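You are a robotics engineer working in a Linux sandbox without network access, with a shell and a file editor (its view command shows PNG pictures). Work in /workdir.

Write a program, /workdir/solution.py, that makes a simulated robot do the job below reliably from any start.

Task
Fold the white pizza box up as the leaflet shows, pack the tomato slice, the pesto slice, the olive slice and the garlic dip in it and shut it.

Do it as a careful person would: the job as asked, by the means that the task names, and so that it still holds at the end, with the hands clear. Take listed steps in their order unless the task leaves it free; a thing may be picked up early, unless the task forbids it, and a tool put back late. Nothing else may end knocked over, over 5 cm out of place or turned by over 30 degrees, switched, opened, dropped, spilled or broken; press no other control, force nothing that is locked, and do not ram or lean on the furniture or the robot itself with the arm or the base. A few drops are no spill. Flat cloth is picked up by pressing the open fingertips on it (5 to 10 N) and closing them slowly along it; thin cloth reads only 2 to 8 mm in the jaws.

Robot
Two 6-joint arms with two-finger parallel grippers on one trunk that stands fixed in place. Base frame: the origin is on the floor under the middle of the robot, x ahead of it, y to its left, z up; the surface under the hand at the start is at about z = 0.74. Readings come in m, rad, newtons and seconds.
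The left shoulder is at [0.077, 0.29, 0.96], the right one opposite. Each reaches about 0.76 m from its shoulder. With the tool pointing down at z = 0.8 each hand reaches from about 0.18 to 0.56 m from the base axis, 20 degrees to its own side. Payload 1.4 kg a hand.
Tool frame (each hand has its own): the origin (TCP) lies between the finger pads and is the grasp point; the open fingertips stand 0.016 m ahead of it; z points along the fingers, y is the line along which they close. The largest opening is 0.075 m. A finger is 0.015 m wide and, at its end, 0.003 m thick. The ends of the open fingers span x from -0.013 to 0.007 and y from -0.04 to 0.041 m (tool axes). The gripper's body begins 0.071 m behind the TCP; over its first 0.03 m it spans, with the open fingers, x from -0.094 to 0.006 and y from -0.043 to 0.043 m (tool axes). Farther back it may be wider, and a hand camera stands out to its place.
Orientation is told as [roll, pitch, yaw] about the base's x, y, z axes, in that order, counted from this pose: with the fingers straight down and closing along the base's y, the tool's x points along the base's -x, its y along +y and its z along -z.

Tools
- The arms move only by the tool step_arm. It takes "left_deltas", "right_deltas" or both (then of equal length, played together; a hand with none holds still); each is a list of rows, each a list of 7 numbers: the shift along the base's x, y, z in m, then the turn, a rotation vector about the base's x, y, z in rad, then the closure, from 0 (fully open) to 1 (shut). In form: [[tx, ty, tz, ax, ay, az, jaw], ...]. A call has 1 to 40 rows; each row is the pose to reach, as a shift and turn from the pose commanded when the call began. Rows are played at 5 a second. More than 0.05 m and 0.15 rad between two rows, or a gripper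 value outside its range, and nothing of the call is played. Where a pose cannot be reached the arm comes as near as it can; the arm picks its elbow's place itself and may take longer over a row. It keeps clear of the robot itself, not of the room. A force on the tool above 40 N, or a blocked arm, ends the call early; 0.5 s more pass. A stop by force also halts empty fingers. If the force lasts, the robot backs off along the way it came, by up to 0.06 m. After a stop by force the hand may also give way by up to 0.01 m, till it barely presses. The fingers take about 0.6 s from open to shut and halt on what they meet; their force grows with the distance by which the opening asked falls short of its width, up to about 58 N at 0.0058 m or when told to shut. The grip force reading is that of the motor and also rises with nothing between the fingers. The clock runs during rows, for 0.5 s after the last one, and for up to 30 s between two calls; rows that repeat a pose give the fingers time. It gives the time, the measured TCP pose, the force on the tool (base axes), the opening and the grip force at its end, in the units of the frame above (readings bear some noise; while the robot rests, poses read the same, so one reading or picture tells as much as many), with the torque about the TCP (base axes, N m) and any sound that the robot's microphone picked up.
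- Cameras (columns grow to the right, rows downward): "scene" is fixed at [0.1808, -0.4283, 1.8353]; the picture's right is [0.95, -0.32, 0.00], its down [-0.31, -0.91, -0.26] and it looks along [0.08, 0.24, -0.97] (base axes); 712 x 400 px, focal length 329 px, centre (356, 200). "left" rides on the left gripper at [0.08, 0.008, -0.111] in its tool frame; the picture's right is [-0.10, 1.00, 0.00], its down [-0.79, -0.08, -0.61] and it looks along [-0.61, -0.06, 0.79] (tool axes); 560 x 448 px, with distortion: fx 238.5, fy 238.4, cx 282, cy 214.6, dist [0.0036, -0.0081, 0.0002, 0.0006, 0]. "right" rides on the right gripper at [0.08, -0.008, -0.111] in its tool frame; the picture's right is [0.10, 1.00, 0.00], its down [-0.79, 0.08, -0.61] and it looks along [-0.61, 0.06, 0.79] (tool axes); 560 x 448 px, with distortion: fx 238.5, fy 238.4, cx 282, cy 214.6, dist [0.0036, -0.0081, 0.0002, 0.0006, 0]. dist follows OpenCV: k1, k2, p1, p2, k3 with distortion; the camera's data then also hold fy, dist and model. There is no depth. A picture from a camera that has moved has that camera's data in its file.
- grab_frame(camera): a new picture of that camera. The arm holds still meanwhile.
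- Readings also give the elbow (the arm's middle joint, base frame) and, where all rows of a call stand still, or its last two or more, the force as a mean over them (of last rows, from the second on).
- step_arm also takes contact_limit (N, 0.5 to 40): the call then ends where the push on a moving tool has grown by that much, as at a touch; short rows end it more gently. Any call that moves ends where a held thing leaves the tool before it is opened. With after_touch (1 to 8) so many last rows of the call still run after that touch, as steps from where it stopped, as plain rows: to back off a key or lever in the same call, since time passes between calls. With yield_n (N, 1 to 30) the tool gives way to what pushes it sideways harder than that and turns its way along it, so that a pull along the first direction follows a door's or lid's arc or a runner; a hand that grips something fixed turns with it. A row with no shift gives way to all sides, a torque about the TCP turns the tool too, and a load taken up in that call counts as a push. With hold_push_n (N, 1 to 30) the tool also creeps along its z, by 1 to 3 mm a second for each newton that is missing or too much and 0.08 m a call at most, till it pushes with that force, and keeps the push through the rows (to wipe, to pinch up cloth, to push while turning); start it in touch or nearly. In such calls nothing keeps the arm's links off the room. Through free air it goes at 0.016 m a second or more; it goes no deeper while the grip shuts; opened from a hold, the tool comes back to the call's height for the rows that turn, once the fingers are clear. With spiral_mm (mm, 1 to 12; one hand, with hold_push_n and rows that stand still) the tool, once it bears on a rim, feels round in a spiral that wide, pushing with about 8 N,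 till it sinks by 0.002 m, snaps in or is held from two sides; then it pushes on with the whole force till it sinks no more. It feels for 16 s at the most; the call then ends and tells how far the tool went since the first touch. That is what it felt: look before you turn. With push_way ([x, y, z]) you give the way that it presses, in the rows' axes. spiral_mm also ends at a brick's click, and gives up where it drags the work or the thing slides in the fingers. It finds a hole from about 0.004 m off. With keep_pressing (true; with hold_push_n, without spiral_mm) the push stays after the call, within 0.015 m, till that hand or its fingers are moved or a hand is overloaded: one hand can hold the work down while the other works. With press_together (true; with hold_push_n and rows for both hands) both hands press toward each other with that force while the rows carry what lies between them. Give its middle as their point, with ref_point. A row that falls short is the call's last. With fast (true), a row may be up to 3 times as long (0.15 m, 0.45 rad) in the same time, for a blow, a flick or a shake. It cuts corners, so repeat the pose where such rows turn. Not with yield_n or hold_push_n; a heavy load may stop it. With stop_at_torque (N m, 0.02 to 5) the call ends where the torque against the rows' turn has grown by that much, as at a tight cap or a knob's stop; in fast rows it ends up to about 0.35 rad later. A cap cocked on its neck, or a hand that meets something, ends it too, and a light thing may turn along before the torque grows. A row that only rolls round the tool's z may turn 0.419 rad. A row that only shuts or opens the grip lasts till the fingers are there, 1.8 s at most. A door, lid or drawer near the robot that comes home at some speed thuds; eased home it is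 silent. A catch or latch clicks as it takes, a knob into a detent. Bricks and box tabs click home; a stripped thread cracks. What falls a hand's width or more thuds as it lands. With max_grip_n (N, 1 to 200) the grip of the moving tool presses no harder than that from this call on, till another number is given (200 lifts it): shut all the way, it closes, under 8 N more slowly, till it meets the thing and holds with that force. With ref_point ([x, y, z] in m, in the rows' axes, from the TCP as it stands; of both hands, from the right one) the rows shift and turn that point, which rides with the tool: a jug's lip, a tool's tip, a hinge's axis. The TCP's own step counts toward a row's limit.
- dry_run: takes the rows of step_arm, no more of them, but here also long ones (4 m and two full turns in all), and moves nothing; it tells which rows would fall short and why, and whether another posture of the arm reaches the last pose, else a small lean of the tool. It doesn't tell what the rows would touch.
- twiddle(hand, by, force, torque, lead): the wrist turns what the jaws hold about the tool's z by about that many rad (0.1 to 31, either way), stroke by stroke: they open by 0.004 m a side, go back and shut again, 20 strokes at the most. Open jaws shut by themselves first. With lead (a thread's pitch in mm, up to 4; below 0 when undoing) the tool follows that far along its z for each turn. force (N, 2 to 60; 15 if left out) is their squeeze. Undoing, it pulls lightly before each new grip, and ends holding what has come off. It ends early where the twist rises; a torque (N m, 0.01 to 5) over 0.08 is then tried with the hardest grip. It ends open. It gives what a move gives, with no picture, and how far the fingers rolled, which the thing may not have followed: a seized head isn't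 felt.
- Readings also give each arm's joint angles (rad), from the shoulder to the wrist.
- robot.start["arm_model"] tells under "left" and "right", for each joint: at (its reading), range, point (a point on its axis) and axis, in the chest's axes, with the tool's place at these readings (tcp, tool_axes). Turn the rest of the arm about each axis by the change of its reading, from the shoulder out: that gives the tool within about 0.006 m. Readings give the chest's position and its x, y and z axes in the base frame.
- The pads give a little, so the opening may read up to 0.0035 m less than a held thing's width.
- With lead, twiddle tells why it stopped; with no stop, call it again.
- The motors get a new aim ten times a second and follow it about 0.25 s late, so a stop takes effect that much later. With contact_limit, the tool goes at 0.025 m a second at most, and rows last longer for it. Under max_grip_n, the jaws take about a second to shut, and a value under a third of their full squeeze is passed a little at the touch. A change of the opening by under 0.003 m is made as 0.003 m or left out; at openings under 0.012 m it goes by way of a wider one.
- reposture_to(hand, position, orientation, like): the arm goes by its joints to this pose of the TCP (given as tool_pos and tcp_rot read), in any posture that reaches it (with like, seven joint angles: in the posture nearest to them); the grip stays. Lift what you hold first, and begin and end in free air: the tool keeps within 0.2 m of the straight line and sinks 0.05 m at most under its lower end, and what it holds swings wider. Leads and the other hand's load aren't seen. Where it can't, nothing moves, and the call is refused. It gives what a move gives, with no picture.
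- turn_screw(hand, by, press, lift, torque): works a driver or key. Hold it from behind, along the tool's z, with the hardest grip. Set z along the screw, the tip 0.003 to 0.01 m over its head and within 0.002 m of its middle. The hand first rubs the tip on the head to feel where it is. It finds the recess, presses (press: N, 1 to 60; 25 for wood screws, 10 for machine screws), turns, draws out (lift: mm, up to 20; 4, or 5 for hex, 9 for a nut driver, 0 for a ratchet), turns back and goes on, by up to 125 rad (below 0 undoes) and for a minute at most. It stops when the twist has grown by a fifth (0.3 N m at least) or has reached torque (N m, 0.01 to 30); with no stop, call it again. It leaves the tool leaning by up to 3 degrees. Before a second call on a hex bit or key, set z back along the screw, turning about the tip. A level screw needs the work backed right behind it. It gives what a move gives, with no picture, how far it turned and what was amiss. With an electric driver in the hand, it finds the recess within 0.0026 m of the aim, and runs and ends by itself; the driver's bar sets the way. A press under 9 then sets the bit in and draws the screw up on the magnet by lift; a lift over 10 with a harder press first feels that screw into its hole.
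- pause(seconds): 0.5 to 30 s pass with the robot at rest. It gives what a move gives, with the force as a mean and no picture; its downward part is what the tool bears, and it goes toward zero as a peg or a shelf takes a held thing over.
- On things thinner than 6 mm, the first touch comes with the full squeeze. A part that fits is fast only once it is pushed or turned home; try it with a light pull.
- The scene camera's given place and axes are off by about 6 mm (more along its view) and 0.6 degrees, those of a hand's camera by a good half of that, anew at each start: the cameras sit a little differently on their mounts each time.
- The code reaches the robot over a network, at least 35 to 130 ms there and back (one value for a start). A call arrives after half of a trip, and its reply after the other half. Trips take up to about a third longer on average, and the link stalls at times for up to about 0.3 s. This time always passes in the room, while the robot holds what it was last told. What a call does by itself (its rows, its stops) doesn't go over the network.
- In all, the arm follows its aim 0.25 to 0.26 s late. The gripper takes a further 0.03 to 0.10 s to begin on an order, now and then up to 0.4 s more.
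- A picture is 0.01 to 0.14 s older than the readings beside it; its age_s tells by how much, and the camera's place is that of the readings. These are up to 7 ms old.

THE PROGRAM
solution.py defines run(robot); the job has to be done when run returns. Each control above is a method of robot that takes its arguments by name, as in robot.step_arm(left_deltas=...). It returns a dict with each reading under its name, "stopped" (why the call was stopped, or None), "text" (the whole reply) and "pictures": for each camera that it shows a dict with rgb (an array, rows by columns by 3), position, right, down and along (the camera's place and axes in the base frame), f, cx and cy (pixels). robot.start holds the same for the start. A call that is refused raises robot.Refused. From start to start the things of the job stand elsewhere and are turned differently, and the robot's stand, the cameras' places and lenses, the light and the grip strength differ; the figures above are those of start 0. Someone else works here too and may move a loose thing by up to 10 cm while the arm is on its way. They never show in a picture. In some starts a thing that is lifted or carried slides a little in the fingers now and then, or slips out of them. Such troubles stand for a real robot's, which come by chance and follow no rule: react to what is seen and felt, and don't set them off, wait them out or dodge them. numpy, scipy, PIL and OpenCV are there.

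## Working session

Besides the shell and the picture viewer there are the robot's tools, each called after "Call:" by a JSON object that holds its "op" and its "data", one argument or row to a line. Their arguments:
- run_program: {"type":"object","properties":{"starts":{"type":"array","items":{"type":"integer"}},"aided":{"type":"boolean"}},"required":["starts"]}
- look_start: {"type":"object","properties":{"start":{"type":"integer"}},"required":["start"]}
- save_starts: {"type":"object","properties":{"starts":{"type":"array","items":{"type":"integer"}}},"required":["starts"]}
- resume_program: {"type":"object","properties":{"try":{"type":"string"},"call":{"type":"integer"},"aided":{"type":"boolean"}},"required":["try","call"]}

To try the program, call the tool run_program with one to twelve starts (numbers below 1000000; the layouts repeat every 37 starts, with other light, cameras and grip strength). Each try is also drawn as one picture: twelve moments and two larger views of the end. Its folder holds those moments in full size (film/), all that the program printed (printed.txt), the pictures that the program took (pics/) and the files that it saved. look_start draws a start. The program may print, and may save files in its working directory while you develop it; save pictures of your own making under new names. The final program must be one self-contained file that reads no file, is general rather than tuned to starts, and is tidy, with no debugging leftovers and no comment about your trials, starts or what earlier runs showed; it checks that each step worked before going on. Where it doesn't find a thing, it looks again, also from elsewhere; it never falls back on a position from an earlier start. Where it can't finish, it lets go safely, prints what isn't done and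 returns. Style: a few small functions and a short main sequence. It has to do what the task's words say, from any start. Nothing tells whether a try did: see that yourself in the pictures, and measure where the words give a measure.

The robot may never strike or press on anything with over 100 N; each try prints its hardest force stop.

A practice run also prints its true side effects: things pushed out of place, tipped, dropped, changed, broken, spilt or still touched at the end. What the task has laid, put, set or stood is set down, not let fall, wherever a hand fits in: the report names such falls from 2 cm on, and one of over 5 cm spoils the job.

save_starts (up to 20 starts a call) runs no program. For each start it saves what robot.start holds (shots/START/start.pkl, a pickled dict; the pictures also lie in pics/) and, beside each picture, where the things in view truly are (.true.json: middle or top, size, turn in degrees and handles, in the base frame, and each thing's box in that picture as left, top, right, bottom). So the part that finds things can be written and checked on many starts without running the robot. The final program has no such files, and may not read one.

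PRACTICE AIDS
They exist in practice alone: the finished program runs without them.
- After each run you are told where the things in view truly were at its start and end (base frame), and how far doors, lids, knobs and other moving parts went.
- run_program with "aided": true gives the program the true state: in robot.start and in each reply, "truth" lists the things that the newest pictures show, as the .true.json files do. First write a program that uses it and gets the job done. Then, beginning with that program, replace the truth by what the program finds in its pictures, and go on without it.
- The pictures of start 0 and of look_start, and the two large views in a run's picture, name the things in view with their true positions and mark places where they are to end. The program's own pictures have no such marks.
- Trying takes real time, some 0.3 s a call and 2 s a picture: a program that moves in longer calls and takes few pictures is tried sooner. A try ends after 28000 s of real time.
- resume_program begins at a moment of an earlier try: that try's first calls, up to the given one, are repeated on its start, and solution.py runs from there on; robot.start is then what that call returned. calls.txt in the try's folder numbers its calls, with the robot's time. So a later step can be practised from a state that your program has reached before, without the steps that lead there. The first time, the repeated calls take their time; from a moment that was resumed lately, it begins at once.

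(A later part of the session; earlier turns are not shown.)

```bash
cd /workdir; cat src/e_job.py src/f_fold.py
```

```text
# ---------------------------------------------------------------- working at the box

REST = {"left": np.array([290.0, 330, 940]), "right": np.array([290.0, -400, 940])}


def facing(heading, lean=(0, 0, 0)):
    """Tool orientation: the camera looks toward heading, the hand leans along the vector lean (degrees long)."""
    return spin(np.radians(np.cross(Z, lean))) @ turn(Z, heading) @ DOWN


def other(hand):
    return HANDS[hand == "left"]


def bearing(hand, target):
    return np.degrees(np.arctan2(*(target - SHOULDER[hand])[1::-1]))


class Job:
    """The robot's two arms, and what is known of the box and of the food."""

    def __init__(self, robot):
        self.robot, self.sight, self.foods = robot, Sight(robot), {}
        self.arms = {hand: Arm(robot, hand, self.sight.state[FAULT[hand]]) for hand in HANDS}
        reply = robot.pause(seconds=0.5)
        for hand, arm in self.arms.items():
            arm.reply, arm.ordered = reply, read_pose(reply, hand)
            picture = self.grab(hand)
            (eye, axes), (pos, rot) = told_pose(picture), arm.ordered
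            self.sight.mount[hand] = rot.T @ (eye - pos), rot.T @ axes
            self.sight.lens[hand] = dict(picture, clear=self.sight.clear_view(hand, picture))

    def grab(self, camera):
        return self.robot.grab_frame(camera=camera)["pictures"][camera]

    @property
    def place(self):
        return self.sight.state[PLACE].copy()

    @property
    def yaw(self):
        return self.sight.state[2]

    def way(self, x, y, z=0):
        """A direction of the box frame in the base frame."""
        return turn(Z, self.yaw) @ (x, y, z)

    def at(self, x, y, z=0):
        """A point of the box frame in the base frame."""
        return np.r_[self.sight.state[:2], TABLE] + self.way(x, y, z)

    def panel(self, name, angles={}):
        """Origin and axes of a panel's flat coordinates, were these creases at these angles."""
        origins, frames = panel_frames(self.place, [angles.get(other, self.sight.angle(other)) for other in NAMES])
        return origins[NAMES.index(name)], frames[NAMES.index(name)]

    def snap(self, hand, aim):
        self.travel(hand, aim)
        return self.grab(hand)

    def views(self, hand, target):
        """Aims in reach and in free air from which the hand's camera sees target."""
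        aims = [view_of(target, bearing(hand, target) + swing, pitch, side, distance) for swing in (-90, -45, 0, 45, 90)
                for pitch in (-15, 5, 25, 45) for side in (-30, 0, 30) for distance in (250, 310)]
        return [aim for aim in aims if self.arms[hand].margin([aim]) > 0.12 and self.room([aim]) > 45]

    def look(self, hand, names=()):
        """Updates the belief from the two views that tell most about the named creases, or from the next best."""
        origins, frames = panel_frames(self.sight.state[PLACE], self.sight.state[ANGLES])
        target = np.mean([origins[i] + frames[i] @ [*PANELS[NAMES[i]].corners.mean(0), 0]
                          for i in map(NAMES.index, names or ["floor"])], 0)
        aims = self.views(hand, target)
        told = np.array([self.sight.telling(self.sight.lens[hand], aim.point, aim.rot @ self.sight.mount[hand][1], names)
                         for aim in aims])
        for _ in range(3):
            known, pictures = 0, []
            for _ in range(2):
                best = np.argmin(np.sum(1 / (known + told + 2), 1))
                known = known + told[best]
                told[[np.linalg.norm(aim.point - aims[best].point) < 90 for aim in aims]] = 0
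                pictures.append(self.snap(hand, aims[best]))
            if self.sight.fit(hand, pictures):
                return
        raise Failed("the box is not to be seen")

    def approach(self, hand, aim):
        """Travels to an aim close over the box, and sees there by how much the fingertips are off."""
        arm, picture, expected = self.arms[hand], self.snap(hand, aim), self.place
        if self.sight.fit(hand, [picture], slack=4):
            slack, eye = self.sight.state[SLACK], self.sight.camera(hand, picture, self.sight.state)[0]
            arm.trim = slack[:3] + np.cross(slack[3:], arm.where()[0] - eye)
        if np.hypot(*(self.place - expected)[:2]) > 18:
            raise Failed("the box has been moved")

    def travel(self, hand, aim):
        """Brings the hand through free air to an aim, by the lowest way that is clear of the box."""
        arm = self.arms[hand]
        arm.trim = np.zeros(3)
        here = Aim(*arm.where(), arm.ordered_gap)
        tip = aim.point + aim.rot @ np.subtract(here.at, aim.at)
        there = aim._replace(point=tip, at=here.at, push=here.push)

        def room(way):
            poses = [arm.ordered]
            for stop in way:
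                poses += arm.poses_to(poses[-1], arm.order_for(stop)[0], 180)
            poses = [true_pose(hand, joints(hand, *pose)[0], arm.fault) for pose in poses]
            return self.room([Aim(*pose, max(here.gap, aim.gap), (0, 0, 0)) for pose in poses])

        def raised(stop, height):
            return stop._replace(point=np.r_[stop.point[:2], max(stop.point[2], TABLE + height)])

        ways = [[there]] + [[raised(here, height), raised(there, height), there] for height in (100, 150, 220, 300)]
        ways = [way for way in ways if arm.margin(way) > 0] or ways[:1]
        enough = min(25, self.room([here]) - 2, self.room([there]) - 2)
        arm.move(max(ways, key=lambda way: min(room(way), enough)), wait=0.2)
        if np.linalg.norm(arm.miss(there)) > 3:
            arm.ordered = read_pose(arm.reply, hand)
            arm.move([there], wait=0.2)

    def room(self, aims, besides=()):
        """Least distance of the hand, beyond its fingertips, from the table and from the box's panels."""
        points = np.vstack([hand_at(aim) for aim in aims])
        frames = zip(PANELS.items(), *panel_frames(self.sight.state[PLACE], self.sight.state[ANGLES]))
        plate = np.maximum(points[:, 0] - PLATE_FRONT + 15, PLATE_BOTTOM - points[:, 2]).min()
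        return min(points[:, 2].min() - TABLE, plate, *(distance_to(points, panel, origin, frame).min()
                                                        for (name, panel), origin, frame in frames if name not in besides))

    def apart(self, hand, aims, partner=None):
        """Least distance between an arm at these aims and the other arm, as it stands or at the aim partner."""
        second = self.arms[other(hand)]
        q = second.order_for(partner)[2] if partner else joints(second.hand, *read_pose(second.reply, second.hand))[0]
        centres, radii = arm_balls(second.hand, q, partner.gap if partner else second.gap)
        balls = [arm_balls(hand, self.arms[hand].order_for(aim)[2], aim.gap) for aim in aims]
        return min((cdist(centres, points) - radii[:, None] - sizes).min() for points, sizes in balls)

    def rest(self, hand):
        if np.linalg.norm(self.arms[hand].where()[0] - REST[hand]) > 15:
            self.travel(hand, Aim(REST[hand], facing(0)))

    def withdraw(self):
        """Lets go, and takes both hands out of the way."""
        for arm in self.arms.values():
            point, rot = arm.where()
            arm.ordered, gap = read_pose(arm.reply, arm.hand), min(OPEN, arm.gap + 20)
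            ways = [[Aim(point, rot, gap)] * 4 + [Aim(point + way, rot, gap)] for way in (70 * Z, -70 * rot[:, 2], 20 * Z, 0)]
            if point[2] < TABLE + 110:
                arm.move(max(ways, key=lambda way: min(arm.margin(way), 0)), speed=80)
        for hand in HANDS:
            self.rest(hand)


def reachable(job, hand, target, rots, path):
    """The first of the orientations, leant toward the shoulder as need be, that keeps path(rot) well in reach."""
    inward = unit((SHOULDER[hand] - target) * (1, 1, 0))
    rots = [spin(np.radians(lean) * np.cross(Z, inward)) @ rot for lean in range(0, 41, 5) for rot in rots]
    return max(rots, key=lambda rot: min(job.arms[hand].margin(path(rot)), 0.12))


def view_of(target, heading, pitch, side, distance):
    """An aim from which a hand's camera sees target in the clear part of its picture."""
    rot = facing(heading, turn(Z, heading) @ (-pitch, side, 0))
    return Aim(target - distance * rot @ unit(np.array([-0.3, 0, 1])), rot, at=(80, 0, -111))


def calibrate(job):
    """Finds the blank, then learns the faults of each arm from several views of it."""
    picture = job.grab("scene")
    score, job.sight.state[PLACE] = find_blank(job.sight.prepare("scene", picture), *told_pose(picture))
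    job.sight.fit("scene", [picture])
    job.rest("left")
    for hand, spots in (("right", ((0, 60), (0, -120))), ("left", ((0, 150), (0, 100)))):
        arm, seen = job.arms[hand], 0
        for i, (swing, pitch, side) in enumerate(((0, 10, 0), (75, 0, 20), (-75, 10, -20), (0, 40, 0), (75, 25, -20), (-75, 30, 20))):
            target = job.at(*spots[i % 2])
            ahead = bearing(hand, target)
            for lean in range(0, 60, 10):
                aim = view_of(target, ahead + swing, pitch, 0, 270)
                tilt = turn(turn(Z, ahead) @ Y, -lean) @ turn(turn(Z, ahead) @ X, side)
                aim = aim._replace(point=target + tilt @ (aim.point - target), rot=tilt @ aim.rot)
                if arm.margin([aim]) > 0.15 and (aim.point + aim.rot @ (-80, 0, 127))[2] > TABLE + 60:
                    picture = job.snap(hand, aim)
                    job.sight.fit(hand, [picture])
                    if seen < 3:
                        job.sight.learn_mount(hand, picture)
                    seen += 1
                    break
        job.rest(hand)


# ---------------------------------------------------------------- creasing a panel that lies on the table

def pinch_gap(anchor, length, fold, lean):
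    """Opening at which the outer finger touches a panel, with the inner fingertip `anchor` inside the crease."""
    if fold - lean > 90:
        return ((anchor - 2) * sin(fold) + 1.5 + 1.5 * cos(fold)) / sin(fold - lean)
    return (anchor - 2) * cos(lean) + length * cos(fold - lean) + 1.5 * sin(fold - lean) - 1.5


def pinch_aims(name, grasp, place):
    """Gives a function that makes the aims of a pinch across a crease of the box at this place."""
    along, sense, tilt = grasp
    out = turn(Z, place[2]) @ [*PANELS[name].out, 0]
    crease = np.cross(Z, out)
    point = [*place[:2], TABLE + CARD] + turn(Z, place[2]) @ [*PANELS[name].hinge, 0] + crease * along
    upright = turn(out, tilt) @ np.array([sense * crease, sense * out, -Z]).T

    def aim(anchor, lean, gap, height=0.0, press=0.0, squeeze=0.0):
        return Aim(point - out * anchor + Z * height, turn(crease, -lean) @ upright, max(0, gap - squeeze),
                   (-6 * np.sign(upright[2, 0].round(2)), -sense * (gap / 2 + 2), TIP), -press * (Z + out * 0.25 * (squeeze > 0)))
    return aim


def best_pinch(job, name, path, spots, tilts=range(-30, 31, 10), later=lambda grasp: []):
    """The pinch that best keeps the aims path(aim) clear of the box, and these and later(grasp) in reach."""
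    def rate(grasp):
        aims = path(pinch_aims(name, grasp, job.place))
        return job.arms["right"].margin(aims + later(grasp)), job.room(aims[1:], (name, "inner wall"))

    def cost(grasp):
        margin, room = rate(grasp)
        return abs(grasp[2]) / 300 + abs(grasp[0]) / 1000 - min(margin, 0.2) - min(room, 6) / 20 + 10 * (margin < 0.02)

    return min(((along, sense, tilt) for along in spots for sense in (1, -1) for tilt in tilts), key=cost)


def land(arm, aim, press):
    """Sets the fingertips down and presses; aim(height, press) makes the aims. Gives the height at which they rest."""
    arm.move([aim(4, 0), aim(-1, 0), aim(-1, 2), aim(-1, 6)], speed=90)
    level = arm.miss(aim(0, 6))[2]
    arm.move([aim(level, share * press) for share in (0.5, 0.7, 0.85, 1)])
    return level


def nudge(job, name, length, fold, bend):
    """Holds the card down with the inner finger, and rolls the panel up with the outer one, by bend at most."""
    arm = job.arms["right"]
    anchor, rise = min(length, 71 - length * cos(fold)), length * sin(fold)
    start, roll, press = (-2, 30, 20) if fold < 3 else (0, 38, 19) if fold < 18 else (0, 37, 18)
    steep, gap = fold > 34, pinch_gap(anchor, length, fold, start)
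    wide = min(OPEN, gap + 9)
    grasp = best_pinch(job, name, lambda aim: [aim(anchor, 0, OPEN, 80), aim(anchor, start, wide, 0, press),
                                               aim(anchor, roll, 55, 0, press), aim(anchor, roll, 15 if steep else 55, 0, press)],
                       (-50, -25, 0, 25, 50) if "side" in name else (-25, 0, 20))
    job.approach("right", pinch_aims(name, grasp, job.place)(anchor, start, OPEN, rise + 20))
    aim = pinch_aims(name, grasp, job.place)
    level = land(arm, lambda height, push: aim(anchor, start, wide, height, push), press)
    if fold < 3:
        inner = np.array(aim(anchor, start, wide).at)
        start += np.degrees((arm.where(inner)[0][2] - arm.where(inner * (1, -1, 1))[0][2] - 2.3) / wide)
        arm.move([aim(anchor, start, wide, level, press)])
    arm.move([aim(anchor, start, 71 if wide > 71 else gap, level, press)]
             + [aim(anchor, start, gap, level, press, 8 if fold < 8 else 5)] * 3, max_grip_n=13)
    note(None, f'{name} {fold:.0f} {grasp} lev {level:.1f} gap {arm.gap:.0f}/{gap:.0f}', end=' ')
    inside, path = anchor + (arm.gap - gap) * (not steep), []
    for lean in np.arange(roll, start + 1, -4)[::-1]:
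        top = min(bend, lean + np.degrees(np.arcsin(min(1, (inside * sin(lean) + rise) / length))))
        gap = pinch_gap(inside, length, top, lean)
        path.append(aim(anchor, lean, gap, level, press, 8 - 3 * lean / roll if fold < 8 else 2 + 2 * lean / roll * (not steep)))
    if steep:
        top = min(bend, roll + np.degrees(np.arccos((2.3 - inside) * cos(roll) / length)))
        path += [aim(anchor, roll, width, level, press, 2) for width in np.arange(pinch_gap(inside - 2, length, top, roll), gap, 3.2)[::-1]]
    held = arm.move(path, wait=9 if steep else 5 * (fold >= 3), max_grip_n=20 if steep else 13)
    note(None, f'top {top:.0f} is {job.robot.angle(name):.0f}', end=' ')
    if held:
        arm.move([aim(anchor, lean, gap, level, push) for lean, gap, push in
                  np.linspace((roll, arm.gap + 3, press), (roll / 2, max(arm.gap + 12, 55), 6), 7)])
    point, rot = arm.where()
    arm.move([Aim(point + 5 * Z, rot, min(OPEN, arm.gap + 8)), Aim(point + 25 * Z, rot), aim(anchor, 0, OPEN, 70)])
    return min(0.72 * top - 12, 86)


def crease(job, name, length, bend, goal):
    """Works on a crease till it stays at goal or beyond."""
    seen = "inner wall" if name == "wall top" else name
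    for _ in range(10):
        fold = job.sight.angle(seen)
        if fold > goal:
            return
        bend = min(bend + 5 * (fold > 0.55 * bend), 158)
        job.sight.expect(seen, nudge(job, name, length, fold, bend), 12)
        for other_name, panel in PANELS.items():
            if name in (other_name, panel.parent) and other_name != seen and (name != seen or job.sight.angle(seen) > 70):
                job.sight.expect(other_name, -8 if name == seen else 3, 3.9)
        job.sight.loosen(10, 3)
        job.look("right", [seen])
        note(job, f'-> {job.sight.angle(seen):.0f}', seen)
    raise Failed(f"the {name} does not stay up")


def take_wall(job, name, spots, tilts=range(-30, 31, 10), later=lambda grasp: []):
    """Shuts the right hand on an upright side wall. Gives the grasp."""
    arm = job.arms["right"]
    grasp = best_pinch(job, name, lambda aim: [aim(20, 0, 40, 75), aim(20, 0, 40, 20)], spots, tilts, later)
    job.approach("right", pinch_aims(name, grasp, job.place)(37, 0, OPEN, 70))
    aim = pinch_aims(name, grasp, job.place)
    arm.move([aim(20, 0, 36, 60), aim(20, 0, 36, 15), aim(2, 0, 0, 15)], speed=120, wait=1.6, max_grip_n=50)
    if not 0.3 < arm.gap < 8:
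        let_wall_go(job, name, grasp)
        raise Failed(f"the fingers missed the {name}")
    return grasp


def let_wall_go(job, name, grasp):
    aim = pinch_aims(name, grasp, job.place)
    job.arms["right"].move([aim(17, 0, 30, 15)] * 3 + [aim(17, 0, 30, 70)], speed=120)


def shift(job, goal):
    """Takes the box by its far side and slides it to goal, turning it early on the way."""
    for _ in range(4):
        if np.hypot(*(goal - job.place)[:2]) < 12 and abs(goal[2] - job.yaw) < 3.5:
            return
        grasp = take_wall(job, "far side", (-30, 0, 30),
                          later=lambda grasp: [pinch_aims("far side", grasp, goal)(20, 0, 40, height) for height in (20, 75)])
        places = job.place + (goal - job.place) * np.minimum(np.outer(np.linspace(0, 1, 7), (1, 1, 2)), 1)
        job.arms["right"].move([pinch_aims("far side", grasp, place)(2, 0, 0, 15.5) for place in places], speed=80, wait=0.4)
        job.sight.state[PLACE] = goal
        let_wall_go(job, "far side", grasp)
        job.sight.loosen(6, 3)
        job.look("right", ["far side"])
        note(job, f'shifted {job.place}')
    raise Failed("the box does not come to its place")


def drag(job):
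    """Slides the blank under two fingertips to where the right hand reaches round both its sides."""
    arm = job.arms["right"]
    for _ in range(5):
        step = np.r_[np.clip(job.place[:2], (385, -380), (410, -150)) - job.place[:2], 0]
        if abs(step[0]) < 16 and abs(step[1]) < 35:
            return
        spot = job.at(0, 0, CARD)

        def aim(rot, share, height, press=0):
            return Aim(spot + share * step + height * Z, rot, push=press * (0.35 * (share > 0) * unit(step) - Z))

        rot = reachable(job, "right", spot, [facing(bearing("right", spot))], lambda rot: [aim(rot, 0, 70), aim(rot, 0, 0, 14)])
        job.approach("right", aim(rot, 0, 70))
        level = land(arm, lambda height, press: aim(rot, 0, height, press), 14)
        arm.move([aim(rot, share, level, 14) for share in np.linspace(0.1, 1, 6)], speed=60, wait=0.2)
        arm.move([aim(rot, 1, 2), aim(rot, 1, 20)], speed=60)
        job.sight.state[PLACE] += step
        job.sight.loosen(15, 4)
        job.look("right")
        note(job, f'drag {step} level {level:.1f} {job.place}')
    raise Failed("the blank does not slide")
```

```bash
cd /workdir; cat src/g_two.py
```

```text
# ---------------------------------------------------------------- one hand holds the box, the other folds

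SHUT_TIP = np.array([(x, s * y, z) for xs, y, z in (((-6, 6), 3, TIP), ((-20, 6), 7, 0)) for x in xs for s in (1, -1)])
HEEL = np.array([-93, 0, -64.7])             # the corner of the gripper's body that lies behind the fingers
ROLL = ["front wall", "wall top", "inner wall"]


def side_of(hand):
    return 1 if hand == "left" else -1


def hold(job, hand, y, z=CARD, press=20):
    """Presses the box onto the table with the shut fingertips, leaning away from the other hand. Gives the way out."""
    def aim(height, push, rot):
        return Aim(job.at(0, y, z + height), rot, 4, push=-push * Z)

    rot = reachable(job, hand, job.at(0, y), [facing(job.yaw, job.way(0, 22 * side_of(hand)))],
                    lambda rot: [aim(0, press, rot), aim(85, 0, rot)])
    job.approach(hand, aim(85, 0, rot)._replace(gap=OPEN))
    job.arms[hand].move([aim(85, 0, rot)] * 3)
    level = land(job.arms[hand], lambda height, push: aim(height, push, rot), press)
    note(None, f'hold {level:.1f}', end=' ')
    return [aim(level, press / 2, rot), aim(level + 3, 0, rot), aim(80, 0, rot)]


def sweep(job, name, spot, rot, angles, force):
    """Aims that lower the shut fingertips behind a panel and push it, at a spot on it, through these angles."""
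    def aim(angle, push=0, height=0):
        origin, frame = job.panel(name, {name: angle})
        normal = frame[:, 2]
        reach = ((SHUT_TIP - (0, 0, TIP)) @ rot.T @ normal).max()
        return Aim(origin + frame @ (*spot, -CARD / 2) - reach * normal + height * Z, rot, 0, push=push * normal)

    return [aim(angles[0] - 14, height=38), aim(angles[0] - 14)] + [aim(angle, force) for angle in angles]


def fold_ear(job, hand, name, bend):
    """Sweeps an ear round its crease and holds it bent."""
    arm, spot = job.arms[hand], np.sign(PANELS[name].hinge) * (125, 137)

    def path(rot):
        return sweep(job, name, spot, rot, np.linspace(job.sight.angle(name), bend, 16), 1.5)

    rots = [facing(job.yaw - side_of(hand) * 90, job.way(x, 30 * side_of(hand))) for x in (0, 10)]
    first = path(reachable(job, hand, path(DOWN)[0].point, rots, path))[0]
    job.approach(hand, first._replace(point=first.point + 8 * Z, gap=OPEN))
    bending = path(first.rot)
    arm.move(bending[:1] * 3 + bending[1:], speed=100, wait=9)
    note(job, f'{name} miss {arm.miss(bending[-1])}', name, PANELS[name].parent, hand=hand)
    arm.move(sweep(job, name, spot, first.rot, np.linspace(85, bend, 6), 0)[::-1], speed=100)
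    job.sight.expect(name, 0.6 * bend, 8)


def fold_front_ear(job, side):
    """The right hand holds a side wall upright, the left one folds its ear in."""
    wall, ear, sign = side + " side", side + " front ear", 1 if side == "far" else -1
    for _ in range(3):
        grasp = take_wall(job, wall, [-65 * sign], [30 * sign])
        job.sight.expect(wall, 90, 2)
        fold_ear(job, "left", ear, 146)
        job.rest("left")
        let_wall_go(job, wall, grasp)
        job.sight.expect(wall, 88, 3)
        job.sight.loosen(5, 2)
        job.look("right", [ear])
        note(job, f'-> {job.sight.angle(ear):.0f}', ear, wall)
        if job.sight.angle(ear) > 76:
            return
    raise Failed(f"the {ear} does not stay in")


def fold_back_ears(job):
    """The left hand holds the floor down, the right one folds the ears in."""
    names = [side + " back ear" for side in ("far", "near")]
    for _ in range(3):
        job.rest("right")
        leave = hold(job, "left", 35)
        for name in names:
            if job.sight.angle(name) < 76:
                fold_ear(job, "right", name, 144)
        job.arms["left"].move(leave)
        job.rest("left")
        job.sight.loosen(4, 2)
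        job.look("right", names)
        note(job, f'-> {[round(job.sight.angle(name)) for name in names]}', *names)
        if min(map(job.sight.angle, names)) > 76:
            return
    raise Failed("the back ears do not stay in")


def roll_aim(job, x, tilt, wall, top, inner, radius, lean, push, spare):
    """The inner fingertip pushes on the inner wall; the outer one stands off the front wall by spare."""
    origin, frame = job.panel("inner wall", dict(zip(ROLL, (wall, top, inner))))
    point, forward = origin + frame @ (x, 156.5 + radius, -CARD / 2 - 1.5), job.way(0, 1)
    gap = np.clip(((job.at(0, 98 + 53 * cos(wall) + spare) - point) @ forward - 1.5) / cos(lean), 0, OPEN)
    force = push * frame[:, 2]
    if spare <= 0 and wall > 89:
        force = force * Z - 3 * forward
    return Aim(point, turn(forward, tilt) @ facing(job.yaw, lean * forward), gap, (-3, -gap / 2 - 1.5, TIP), force)


def roll_over(job):
    """Lifts the front wall by its free end and rolls that over the ears."""
    arm, (wall, top, inner) = job.arms["left"], map(job.sight.angle, ROLL)
    keys = [(-55, 20, 90, 25, 75, 37, 22, 7, 2), (-58, 26, 90, 30, 115, 36, 6, 7, 0), (-58, 26, 90, 55, 120, 34, 0, 0, -1)]
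    if wall + top + inner < 60:
        keys = [(0, 0, wall + 8, top, inner + 5, 42, 43, 2, -30), (-20, 3, 45, top + 8, inner + 12, 38, 40, 4, -20),
                (-45, 12, 90, 20, inner + 30, 37, 30, 5, 10)] + keys
        edge, rot = 96.5 + 53 * cos(wall) + 57.5 * cos(wall + top + inner), roll_aim(job, *keys[0]).rot
        job.approach("left", Aim(job.at(0, edge + 25, 75), rot))
        arm.move([Aim(job.at(0, edge + out, height), rot, 0) for out, height in ((25, 60),) * 3 + ((22, 5), (10, 4), (-3, 5))],
                 speed=100)
    else:
        keys = [(-45, 12, wall, top, inner - 20, 40, 30, 0, 14), (-50, 16, (wall + 90) / 2, top, inner, 38, 26, 5, 8)] + keys
        job.approach("left", roll_aim(job, *keys[0])._replace(point=roll_aim(job, *keys[0]).point + 40 * Z, gap=OPEN))
    arm.move([roll_aim(job, *key) for a, b in zip(keys, keys[1:]) for key in np.linspace(a, b, 7)[1:]], speed=70, max_grip_n=25)


def press_tabs(job):
    """The gripper's heel presses on the rolled wall while the fingers work it to and fro, till both tabs click home."""
    arm = job.arms["left"]

    def heel(push, gap, height=0):
        return Aim(job.at(55, 92.5, 58 + height), facing(job.yaw, job.way(26, 0)), gap, HEEL, -push * Z)

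    arm.move([heel(5, 0)], speed=40, wait=1.4, max_grip_n=58)
    for push, grip in ((22, 13), (24, 15), (26, 14), (24, 17), (28, 15), (28, 12), (26, 20), (29, 14), (29, 17)):
        if arm.clicks < 2:
            arm.move([heel(8, 14)] * 2 + [heel(push, 14)], speed=40, wait=2)
            arm.move([heel(8, 0), heel(push, 0)], wait=2.8, max_grip_n=grip)
            note(job, f'  {push} {grip} clicks {arm.clicks}', *ROLL, hand='left')
    gap = 25 if arm.clicks else 60
    if arm.clicks:
        arm.move([heel(28, 11)], wait=1.6)
    arm.move([heel(10, 11), heel(0, gap, 5), heel(0, gap, 5), heel(0, gap, 5),
              Aim(job.at(-55, 92 - 15 * (not arm.clicks), 75 + 25 * (not arm.clicks)), facing(job.yaw), gap)], speed=100)


def roll_front(job):
    """The right hand holds the floor down, the left one rolls the front wall over and locks it."""
    job.rest("left")
    leave = hold(job, "right", -40, press=24)
    job.arms["left"].clicks = 0
    roll_over(job)
    press_tabs(job)
    job.arms["right"].move(leave)
    locked = job.arms["left"].clicks > 0
    for name, angle in zip(ROLL, (90, 88, 92) if locked else (55, 28, 72)):
        job.sight.expect(name, angle, 2 if locked else 10)
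    job.rest("left")
    job.sight.loosen(4, 2)
    job.look("right", ROLL)
    note(job, f'-> {[round(job.sight.angle(name)) for name in ROLL]}', *ROLL)
    if sum(map(job.sight.angle, ROLL)) < 250:
        raise Failed("the front wall's tabs do not lock")


def raise_lid(job):
    """Takes the lid by its flap and swings it up together with the back wall."""
    def aim(grasp, angle, gap=0, out=0):
        held, hinge, pivot = pinch_aims("flap", grasp, job.place)(2, 0, gap, 15), job.way(-1, 0), job.at(0, -96.5, CARD / 2)
        rot = turn(hinge, min(angle * 0.8, 42)) @ held.rot
        return Aim(pivot + turn(hinge, angle) @ (held.point - pivot) - out * rot[:, 2], rot, gap, (held.at[0], 0, TIP))

    arm = job.arms["right"]
    job.rest("right")
    leave = hold(job, "left", 35)
    grasp = take_wall(job, "flap", (-20, 0, 20), later=lambda grasp: [aim(grasp, 90), aim(grasp, 45, 40, 50)])
    arm.move([aim(grasp, angle) for angle in np.linspace(0, 88, 13)], speed=120, wait=1)
    note(job, f'up {arm.miss(aim(grasp, 90))}', 'back wall', 'lid', 'flap')
    arm.move([aim(grasp, angle) for angle in np.linspace(88, 45, 6)] + [aim(grasp, 45, 40)] * 3 + [aim(grasp, 45, 40, 50)], speed=120)
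    job.arms["left"].move(leave)
    for name, angle, spread in (("back wall", 25, 10), ("lid", 0, 3.9), ("flap", 80, 3.9)):
        job.sight.expect(name, angle, spread)
    job.rest("left")
    job.sight.loosen(4, 2)
    job.look("right", ["back wall", "lid"])
    note(job, f"-> {job.sight.angle('back wall'):.0f} {job.sight.angle('lid'):.0f}", 'back wall', 'lid', 'flap')
    if job.sight.angle("back wall") < 10:
        raise Failed("the lid does not stay raised")


def shut_lid(job):
    """The left fingers hold the front wall and guide the flap in, while the right ones push the lid over."""
    def aim(wall, lid, radius, lean, off, push=1.5):
        origin, frame = job.panel("lid", {"back wall": wall, "lid": lid})
        return Aim(origin + frame @ (0, -149.5 - radius, -off), facing(job.yaw, job.way(-15, -lean)), 0, push=push * frame[:, 2])

    arm, wall, lid = job.arms["right"], job.sight.angle("back wall"), job.sight.angle("lid")
    leave = hold(job, "left", 90, 55, press=12)
    job.travel("right", aim(wall, lid, 215, 35, 35, 0))
    keys = [(wall, lid, 165, 35, 10), (90, lid, 165, 30, 5), (90, 45, 140, 22, 3), (90, 82, 110, 20, 2)]
    path = [aim(*key) for a, b in zip(keys, keys[1:]) for key in np.linspace(a, b, 9)[1:]]
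    arm.move([aim(wall, lid, 165, 35, 35, 0)] + path, speed=100, wait=0.4)
    note(job, 'tucked', 'back wall', 'lid', 'flap', 'far wing', 'near wing')
    job.arms["left"].move(leave)
    job.rest("left")
    for push, wait in ((4, 1), (10, 1), (18, 1), (5, 8)):
        arm.move([aim(90, 90, 130, 15, 1.5, push)], speed=60, wait=wait)
        note(job, f'push {push}', 'back wall', 'lid', 'flap', 'far wing', 'near wing')
    arm.move([aim(90, 90, 130, 15, off, 0) for off in (1.5, 40)], speed=40, wait=3)
    for name in ("back wall", "lid", "flap", "far wing", "near wing"):
        job.sight.expect(name, 90, 10 if name == "lid" else 2)
    job.sight.loosen(8, 2)
    job.look("right", ["lid"])
    note(job, f"-> {job.sight.angle('lid'):.0f}", 'back wall', 'lid', 'flap', 'far wing', 'near wing')
    if job.sight.angle("lid") < 84:
        raise Failed("the lid does not stay shut")
```

```bash
cd /workdir; cat src/h_food.py src/m_main.py src/y_dev.py; cat t18.py
```

```text
# ---------------------------------------------------------------- the food

# The hand leans toward its camera by tilt and to its right by roll, and grips `along` ahead of the food's middle.
Grip = namedtuple("Grip", "tilt along roll")
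ANY_GRIP = [Grip(tilt, along, roll) for roll in (0, 8, -8) for along in (0, -15, 15) for tilt in (15, 0, 30, 42, -15)]
PLACES = [(0, -69, 0, 0), (55.5, -28, 0, 14), (-55.5, -28, 0, -14), (0, 19.5, -24, 0)]      # in the box: X, Y, along, roll
ROW = np.array([(310, 252, -78), (389, 252, -78), (468, 252, -78), (547, 252, -78)])
ASIDE = 182                                                                                  # food beyond this y is out of the way


def food_points(name, place):
    """Points all over the top of a piece of food."""
    corners = outline(name)
    rim = np.vstack(np.linspace(corners, np.roll(corners, -1, 0), 1 if name == DIP else 15, endpoint=False))
    flat = np.vstack([rim * share for share in (1, 0.7, 0.4, 0.1)]) @ turn(Z, place[2])[:2, :2].T + place[:2]
    return np.c_[flat, np.full(len(flat), TABLE + 22)]


def food_room(job, name, points):
    """Least distance of points from the pieces of food other than this one."""
    others = [food_points(*food) for food in job.foods.items() if food[0] != name]
    return cdist(np.maximum(points, (-1e4, -1e4, TABLE + 22)), np.vstack([*others, np.zeros(3)])).min()


def spot_food(job, picture, name, middle, reach, level=0):
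    """Score above the least that is believed, and place of a piece of food in a picture."""
    score, place = find_food(name, job.sight.prepare("left", picture), *job.sight.camera("left", picture, job.sight.state),
                             middle, reach, level)
    return score - (0.78 if name == DIP else 0.62), place


def overhead(job, x, y):
    """A picture from the left hand, as steeply from above this place as the arm allows."""
    return job.snap("left", max(job.views("left", np.array([x, y, TABLE])), key=lambda aim: aim.point[2] - 30 * abs(aim.rot[1, 0])))


def survey(job, names):
    """Looks over the table from one place after another, till it has seen these pieces of food."""
    best = dict.fromkeys(names, 0)
    spots = [(430, 260), (430, 40), (580, 170), (280, 130), (300, 380), (500, 400), (300, -80), (540, -100)]
    for spot in [job.foods[name][:2] for name in names if name in job.foods] + spots + list(np.add(spots, 35)):
        picture = overhead(job, *spot)
        job.sight.new_slack(1.2)
        for name in names:
            score, place = spot_food(job, picture, name, spot, 250)
            if score > best[name]:
                best[name], job.foods[name] = score, place
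        if min(best.values()) > 0:
            return
    raise Failed(f"the {min(best, key=best.get)} is not to be seen")


def still_there(job, name, aim):
    """Looks at a piece of food from close by; False if it has to be planned for anew."""
    picture, old = job.snap("left", aim), job.foods[name]
    job.sight.new_slack(1.2)
    score, new = spot_food(job, picture, name, old, 110)
    job.foods[name] = new
    note(None, f'{name[:3]} {score:.2f} moved {(new - old)[:2]} err {(new - job.robot.food(name))[:2]}', end=' ')
    if score < 0:
        survey(job, [name])
    return score >= 0 and np.hypot(*(new - old)[:2]) < 15 and (name == DIP or abs(sin(new[2] - old[2])) < 0.15)


def hand_on(spot, grip, height=0.0, gap=0.0):
    """The hand round food that lies at spot (x, y, the hand's heading), or height above it."""
    frame, rise = turn(Z, spot[2]), 4.5 + 6 * abs(sin(grip.tilt)) + 33 * abs(sin(grip.roll))
    return Aim([*spot[:2], TABLE + rise + height] + frame @ X * (grip.along + 2 * sin(grip.tilt)),
               frame @ turn(X, grip.roll) @ turn(Y, -grip.tilt) @ DOWN, gap)


def carry_path(job, spot, goal, grip):
    """Aims that carry food level from spot to goal, no higher than the other food and the box's walls ask."""
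    spots = np.linspace(spot, goal, 9)
    high = 72 if job.sight.angle("front wall") > 45 else 35
    return [hand_on(stop, grip, np.interp(np.hypot(*(stop - job.place)[:2]), (200, 250), (high, 35))) for stop in spots]


def grasps(job, name, grips):
    """The spots and grips at which the left hand can take a piece of food."""
    x, y, yaw = job.foods[name]
    headings = range(-150, 121, 30) if name == DIP else [(yaw + turned + 200) % 360 - 200 for turned in (90, -90)]
    for grip in grips:
        for heading in sorted(headings, key=lambda heading: abs(heading + 60)):
            aims = [hand_on((x, y, heading), grip, height, gap) for height, gap in ((0, 68), (60, OPEN))]
            if job.arms["left"].margin(aims) > 0.06 and job.room(aims) > 8 and food_room(job, name, hand_at(aims[0])) > 3:
                yield (x, y, heading), grip


def plan_carry(job, name, grips, goals):
    """The first spot, grip and goal with which the left hand can carry a piece of food, or None."""
    return next(((spot, grip, np.array(goal, float)) for spot, grip in grasps(job, name, grips) for goal in goals
                 if job.arms["left"].margin(carry_path(job, spot, goal, grip) + [hand_on(goal, grip)]) > 0.04), None)


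def fetch(job, name, spot, grip, goal):
    """Takes a piece of food and brings it over goal; False if it has moved or is not held any more."""
    arm = job.arms["left"]
    if not still_there(job, name, hand_on(spot, grip, 60, OPEN)):
        return False
    x, y, yaw = job.foods[name]
    spot = x, y, spot[2] + (name != DIP) * ((yaw - spot[2]) % 180 - 90)
    arm.move([hand_on(spot, grip, 30, 68), hand_on(spot, grip, 0, 68)], speed=90, wait=0.2)
    arm.move([hand_on(spot, grip)], wait=2.4, max_grip_n=3.5)
    note(None, f'{tuple(grip)} gap {arm.gap:.0f}/{arm.reply["left_grip_force"]:.0f}')
    if 34 < arm.gap < 55 and arm.move(carry_path(job, spot, goal, grip), speed=150, wait=0.2) and arm.gap > 34:
        return True
    point, rot = arm.where()
    arm.move([Aim(point, rot, 68)] * 3 + [Aim(np.r_[point[:2], max(point[2], TABLE + 70)], rot, 68)], speed=120)
    survey(job, [name])
    return False


def set_down(job, name, goal, grip, level=0):
    arm = job.arms["left"]
    arm.move([hand_on(goal, grip, level + height) for height in (60 if level else 30, 12)], speed=90)
    arm.move([hand_on(goal, grip, level)], speed=40, wait=0.2)
    arm.move([hand_on(goal, grip, level, 58)] * 4 + [hand_on(goal, grip, level + 25, 58)], speed=50)
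    arm.move([hand_on(goal, grip, 75, 58)], speed=120)
    job.foods[name] = np.add(goal, (0, 0, 90))


def slide_path(job, name, pull, rot, level=0):
    """Aims that draw a piece of food along by pull, under a light press of the fingertips."""
    spot = np.r_[job.foods[name][:2], TABLE + level + HEIGHT[name]] + 8 * unit(pull)
    return [Aim(spot + share * pull + height * Z, rot, 12, (4, 0, TIP), push * (0.3 * share * unit(pull) - Z)) for share, height, push in
            ((0, 55, 0), (0, 10, 0), (0, 0, 0), (0, 0, 3), (0, 0, 3), (1, 0, 3), (1, 0, 3), (1, 2, 0), (1, 55, 0))]


def draw_in(job, name):
    """Slides a piece of food that no grip reaches toward the middle of the table."""
    middle = np.r_[job.foods[name][:2], TABLE]
    pulls = [turn(Z, swing) @ unit((400, 200, TABLE) - middle) * length for length in (70, 40) for swing in (0, 35, -35, 70, -70)]
    pull = max(pulls, key=lambda pull: min(food_room(job, name, food_points(name, job.foods[name]) + pull), 25))
    leans = [turn(Z, way) @ X * lean for lean in (10, 22, 34, 44) for way in range(0, 360, 30)]
    ways = [(hand, slide_path(job, name, pull, facing(bearing(hand, middle) + swing, lean)))
            for hand in HANDS for lean in leans for swing in (0, 60, -60)]
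    hand, path = max(ways, key=lambda way: min(job.arms[way[0]].margin(way[1][::2]), job.room(way[1][2:6:3]) / 100, 0.08))
    job.rest(other(hand))
    job.travel(hand, path[0])
    job.arms[hand].move(path[1:], speed=50)
    note(job, f'slid {pull} {job.robot.food(name) - job.foods[name]}', hand=hand)
    job.rest("right")
    survey(job, [name])


def park(job, names):
    """One step toward getting these pieces into the row beside the work, where they are easy to take."""
    if not any(any(grasps(job, name, ANY_GRIP)) for name in names):
        return draw_in(job, names[0])
    untidy = [name for name, place in job.foods.items() if place[1] > ASIDE and cdist([place[:2]], ROW[:, :2]).min() > 9]
    anywhere = [(x, y, heading) for y in (250, 290, 330) for heading in (-80, 0) for x in range(300, 560, 20)]
    for pieces, places in ((names, ROW), (untidy, ROW), (names, anywhere), (untidy, anywhere[::-1])):
        for name in pieces:
            goals = [goal for goal in places if food_room(job, name, food_points(name, np.add(goal, (0, 0, 90)))) > 20]
            plan = plan_carry(job, name, ANY_GRIP, goals)
            if plan:
                return fetch(job, name, *plan) and set_down(job, name, plan[2], plan[1])
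    draw_in(job, (untidy + names)[0])


def clear_table(job):
    survey(job, FOODS)
    for _ in range(16):
        stray = [name for name in FOODS if food_points(name, job.foods[name])[:, 1].min() < ASIDE]
        if not stray:
            return job.rest("left")
        park(job, sorted(stray, key=lambda name: -job.foods[name][1]))
    raise Failed("the food is still in the way")


def lies_in_place(job, name, x, y):
    """Looks whether a piece of food lies in the box, and slides it onto its place there if it is off."""
    for _ in range(3):
        picture = overhead(job, *job.at(x, y)[:2])
        job.sight.fit("left", [picture])
        score, job.foods[name] = spot_food(job, picture, name, job.at(x, y), 45, CARD)
        pull = np.r_[job.at(x, y)[:2] - job.foods[name][:2], 0]
        note(None, f'  in box {score:.2f} pull {pull[:2]} true {job.robot.food(name, True)}')
        if score < -0.25:
            survey(job, [name])
            return False
        if abs(pull @ job.way(1, 0)) < 4.5 and abs(pull @ job.way(0, 1)) < 7:
            break
        path = slide_path(job, name, pull, facing(job.yaw - 90, job.way(-x / 4, 28)), CARD)
        job.travel("left", path[0])
        job.arms["left"].move(path[1:], speed=30)
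    return True


def pack(job, name, x, y, along, roll):
    """Sets a piece of food down at its place in the box."""
    def goal():
        return np.r_[job.at(x - roll / 8, y)[:2], job.yaw - 90]

    job.rest("right")
    for _ in range(8):
        plan = plan_carry(job, name, [Grip(tilt, along, 0) for tilt in (30, 25, 34)], [goal()])
        if not plan:
            park(job, [name])
        elif fetch(job, name, *plan):
            spot, grip, over = plan
            job.sight.load = food_points(name, over + (0, 0, 90)) + 68 * Z
            try:
                job.approach("left", hand_on(over, grip, 72))
            except Failed:
                job.arms["left"].move(carry_path(job, over, spot, grip), speed=150)
                set_down(job, name, spot, grip)
                raise
            finally:
                job.sight.load = None
            set_down(job, name, goal(), grip._replace(roll=roll), CARD)
            if lies_in_place(job, name, x, y):
                return
    raise Failed(f"the {name} is not packed")


# ---------------------------------------------------------------- the job

STATION = np.array([378.0, -95, 6])           # where both hands reach all round the box


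def bring_box(job):
    """Slides the box to where the next fold is made."""
    if min(job.sight.angle("far side"), job.sight.angle("near side")) > 80:
        job.rest("left")
        shift(job, STATION)
    else:
        drag(job)


def do(job, step, *details):
    """Does a step; after a mishap it clears the hands, finds the box anew and tries again."""
    for tries_left in (3, 2, 1, 0):
        try:
            bring_box(job)
            step(job, *details)
            save(job, step.__name__ + ''.join(str(d)[:7].replace(' ', '') for d in details[:1]))
            return
        except Failed as mishap:
            note(job, f'MISHAP {mishap}')
            if not tries_left:
                raise
            job.withdraw()
            job.sight.loosen(10, 3)
            job.look("right")


def run(robot):
    job = Job(robot)
    try:
        calibrate(job)
        clear_table(job)
        save(job, 'clear')
        for side in ("far", "near"):
            do(job, crease, side + " side", 53.5, 155, 83)
        do(job, crease, "wall top", 57.5, 128, 11)
        for side in ("far", "near"):
            do(job, fold_front_ear, side)
        do(job, roll_front)
        do(job, fold_back_ears)
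        for name in ("flap", "far wing", "near wing"):
            do(job, crease, name, 45, 128, 80)
        do(job, raise_lid)
        for name, place in zip([DIP, *SLICES], PLACES):
            do(job, pack, name, *place)
        do(job, shut_lid)
    except Failed as trouble:
        print("Not finished:", trouble)
    job.withdraw()


import pickle, os, time, traceback
np.set_printoptions(precision=1, suppress=True, linewidth=170)
TRUE = {n: n.replace('far', 'left').replace('near', 'right').replace('wing', 'lid wing').replace('flap', 'lid flap') for n in NAMES}
class Spy:
    def __init__(s, robot): s.r, s.start, s.Refused, s.T, s.n, s.last = robot, robot.start, robot.Refused, {}, 0, robot.start; s.upd(robot.start)
    def upd(s, r):
        s.T.update({t['name'].replace('white pizza box ', ''): t for t in r.get('truth') or []})
        s.fresh = {t['name'].replace('white pizza box ', '') for t in r.get('truth') or []}
        if 'left_tool_pos' in r: s.last = r
    def __getattr__(s, k):
        def call(**kw):
            r = getattr(s.r, k)(**kw); s.n += 1; s.upd(r)
            extra = [l[:150] for l in r['text'].split('\n') if k != 'grab_frame' and not l.startswith(('left_', 'right_', 'chest', 'time', 'stopped', 'stops so far')) and 'allow a turn' not in l and l.strip()]
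            if r.get('stopped') or extra: print('[!', s.n, (r.get('stopped') or '').split(';')[0].split('(the read')[0].replace('stopped in row', '').replace('the held thing left the tool', 'LEFT')[:90], *extra, end='] ')
            return r
        return call
    def place(s):
        b = s.T.get('white pizza box')
        return np.array([b['centre'][0] * 1000, b['centre'][1] * 1000, b['yaw'] % 360 - 180]) if b else np.zeros(3)
    def food(s, n, box=False):
        t = s.T.get(n)
        if not t: return np.zeros(3)
        c = np.array(t['centre']) * 1000; b = s.place()
        if box: return np.r_[turn(Z, -b[2]) @ (c - (b[0], b[1], 740)), (t['yaw'] - b[2] + 90) % 180 - 90, t.get('tilt', 0)].round().astype(int)
        return np.array([c[0], c[1], t['yaw'] % 180])
    def angle(s, n): return s.T[TRUE[n]]['now'] if TRUE[n] in s.fresh and n != 'floor' else np.nan
    def angles(s): return {n: round(s.angle(n)) for n in NAMES if abs(s.angle(n)) > 2}
def note(job, text, *names, hand='right', end='\n'):
    if job is None: return print(text, end=end)
    s = job.robot; r = s.last
    print(text, '|', *['%.0f' % s.angle(n) for n in names], 'g%.0f/%.0f' % (r[hand + '_finger_gap'] * 1000, r[hand + '_grip_force']), 'F%d,%d,%d' % tuple(np.round(r[hand + '_force'])), 'box%d,%d,%d' % tuple(s.place().round(0)), s.T.get('white pizza box', {}).get('tilt') or '')
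_fit = Sight.fit
def fit(self, name, picture, **kw):
    before = (self.state.copy(), self.cover.copy()); self.met = np.zeros(1); ok = _fit(self, name, picture, **kw); s = self.robot
    true = np.array([s.angle(k) for k in NAMES]); err = self.state[ANGLES] - true
    pickle.dump((name, picture, before, self.mount, s.place(), true), open('fit_%03d.pkl' % s.n, 'wb'))
    if not ok or np.nanmax(np.r_[0, abs(err)]) > 7: print('{see', s.n, name[0], '%d/%d' % (self.met.sum(), len(self.met)), self.state[PLACE] - s.place(), *['%s %.0f%+.0f' % (k, t, e) for k, t, e in zip(NAMES, true.tolist(), err.tolist()) if abs(e) > 7], end='} ')
    return ok
Sight.fit = fit
T0 = time.time()
def save(job, tag):
    print('== %s call %d t %.0f' % (tag, job.robot.n, job.robot.last['time']))
    pickle.dump(dict(state=job.sight.state, cover=job.sight.cover, mount=job.sight.mount, lens=job.sight.lens, n=job.robot.n, extra={k: v for k, v in job.__dict__.items() if k not in ('robot', 'sight', 'arms', 'look')},
                     arms={h: (a.ordered, a.ordered_gap, {k: v for k, v in a.reply.items() if k != 'pictures'}) for h, a in job.arms.items()}), open('ck_%s.pkl' % tag, 'wb'))
def load(robot, path):
    c = pickle.load(open('/workdir/runs/' + path + '.pkl', 'rb')); job = Job.__new__(Job); job.robot = Spy(robot); job.sight = Sight(job.robot); job.robot.n = c['n']
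    job.sight.state[:], job.sight.cover, job.sight.mount = c['state'], c['cover'], c['mount']; job.sight.lens = c['lens']; job.arms = {}; job.foods = {}; job.__dict__.update(c['extra'])
    for h in HANDS:
        a = job.arms[h] = Arm.__new__(Arm); a.trim = np.zeros(3); a.clicks = 0; a.robot, a.hand, a.fault = job.robot, h, job.sight.state[FAULT[h]]; a.ordered, a.ordered_gap, a.reply = c['arms'][h]
    return job
_run = run
def run(robot):
    _run(Spy(robot)); print('=' * 2600)
import t7,t15,sys,time,traceback
from t7 import *
from scipy.spatial.transform import Rotation
np.set_printoptions(precision=0,suppress=True,linewidth=170)
import importlib
src=''.join(open(f).read() for f in sorted(glob.glob('src/[a-w]_*.py')))
import re
src=re.sub(r'(?m)^(\s*)note\(.*$',r'\1pass',src)
G={}; exec(src,G)
c=pickle.load(open('runs/063_start8/ck_packed.pkl','rb'))
rng=np.random.default_rng(int(sys.argv[2]) if len(sys.argv)>2 else 0)
stats={}
def put(k,v):
    d=stats.setdefault(cur[0],{})
    if v<d.get(k,1e9):
        d[k]=v; f=sys._getframe(1); L=f.f_locals; a=L['a']; job=a.job
        why[cur[0],k]='%s<%s:%d box %s tip %s q %s'%(f.f_back.f_code.co_name,f.f_back.f_back.f_code.co_name,f.f_back.f_lineno,job.place,turn(Z,-job.yaw)@(L['aim'].point-job.at(0,0)),np.degrees(L['q']))
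why={}
cur=['']
def setpose(a,q,gap):
    pos,rot,_,_=links(a.hand,q); a.reply={a.hand+'_tool_pos':pos/1000,a.hand+'_tcp_rot':Rotation.from_matrix(rot@DOWN.T).as_euler('xyz'),a.hand+'_finger_gap':gap/1000}
def move(a,aims,speed=220,wait=0,**o):
    job=a.job; b=job.arms[other(a.hand)]; cb,rb=arm_balls(b.hand,joints(b.hand,*read_pose(b.reply,b.hand))[0],b.gap)
    for aim in aims:
        q,m,read=a.order_for(aim); m=min(m,a.margin([aim])); put('m'+a.hand[0],m*100)
        if m<0: raise G['Failed']('reach %s %s %.2f'%(a.hand,aim.point,m))
        poses=a.poses_to(a.ordered,q,220); a.ordered=poses[-1]; a.ordered_gap=aim.gap
        for p in poses[:-1:2]:
            qq,mm=joints(a.hand,*p); put('path'+a.hand[0],mm*100); ca,ra=arm_balls(a.hand,qq,aim.gap); put('apart',(cdist(ca,cb)-ra[:,None]-rb).min())
            pts=p[0]+hand_points(aim.gap)@p[1].T; put('plate',np.maximum(pts[:,0]-180,815-pts[:,2]).min())
        ca,ra=arm_balls(a.hand,read,aim.gap); put('apart',(cdist(ca,cb)-ra[:,None]-rb).min())
        setpose(a,read,45 if aim.gap==0 and ('pack' in cur[0] or 'clear' in cur[0]) and a.hand=='left' else max(aim.gap,2))
    if o.get('max_grip_n')==13 and a.hand=='left': a.clicks=2
    return True
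G['Arm'].move=move
def fit(s,name,p,slack=1.2):
    s.cover[3:18,3:18]=np.eye(15); return True
G['Job'].approach=lambda s,h,a:s.travel(h,a); G['Sight'].fit=fit; G['Job'].grab=lambda s,c:None
def spot_food(job,p,name,middle,reach,level=0): return 0.2,np.array(job.foods.get(name,job.true[name]),float)
G['spot_food']=spot_food
_sp=G['slide_path']
def slide_path(job,name,pull,rot,level=0): job.last=name,pull; return _sp(job,name,pull,rot,level)
G['slide_path']=slide_path
_di=G['draw_in']
def draw_in(job,name): _di(job,name); job.foods[name]=job.foods[name]+job.last[1]*.9
G['draw_in']=draw_in
def do(job,step,*d):
    cur[0]='bring'; G['bring_box'](job)
    if step.__name__!='crease' or 'side' not in d[0]: job.sight.state[:3]=G['STATION']+rng.uniform(-1,1,3)*(8,8,3.4)
    cur[0]=step.__name__+''.join(str(x)[:8] for x in d[:1]); step(job,*d)
G['do']=do; G['save']=lambda *a:None; G['calibrate']=lambda job:cur.__setitem__(0,'clear')
if len(sys.argv)>3: G['STATION']=np.array(eval(sys.argv[3]),float)
for s,place,foods in t15.layouts():
    if s not in eval(sys.argv[1]): continue
    job=G['Job'].__new__(G['Job']); job.sight=G['Sight'](None); job.sight.mount,job.sight.lens=c['mount'],c['lens']; job.arms={}; job.foods={}; job.true=foods; job.sight.state[:3]=place
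    for h in HANDS:
        a=job.arms[h]=G['Arm'].__new__(G['Arm']); a.hand,a.fault,a.trim,a.job,a.clicks=h,job.sight.state[FAULT[h]],np.zeros(3),job,0
        job.sight.state[FAULT[h]][:9]+=rng.normal(size=9)*np.r_[[.012]*3,[.025]*3,[.008]*3]
        q=a.order_for(Aim(REST[h],facing(0)))[0]; setpose(a,q,75); a.ordered=links(h,q)[:2]; a.ordered_gap=75
    J=G['Job']; G['Job']=lambda r:job; t0=time.time()
    try: G['run'](None)
    except Exception: print(traceback.format_exc()[-400:])
    G['Job']=J; print(s,cur[0],'%.0fs'%(time.time()-t0),end='; ')
print()
for k,d in stats.items():
    for n,v in d.items():
        if v<dict(apart=34,plate=0).get(n,7): print(k,n,'%.0f'%v,why[k,n])
```

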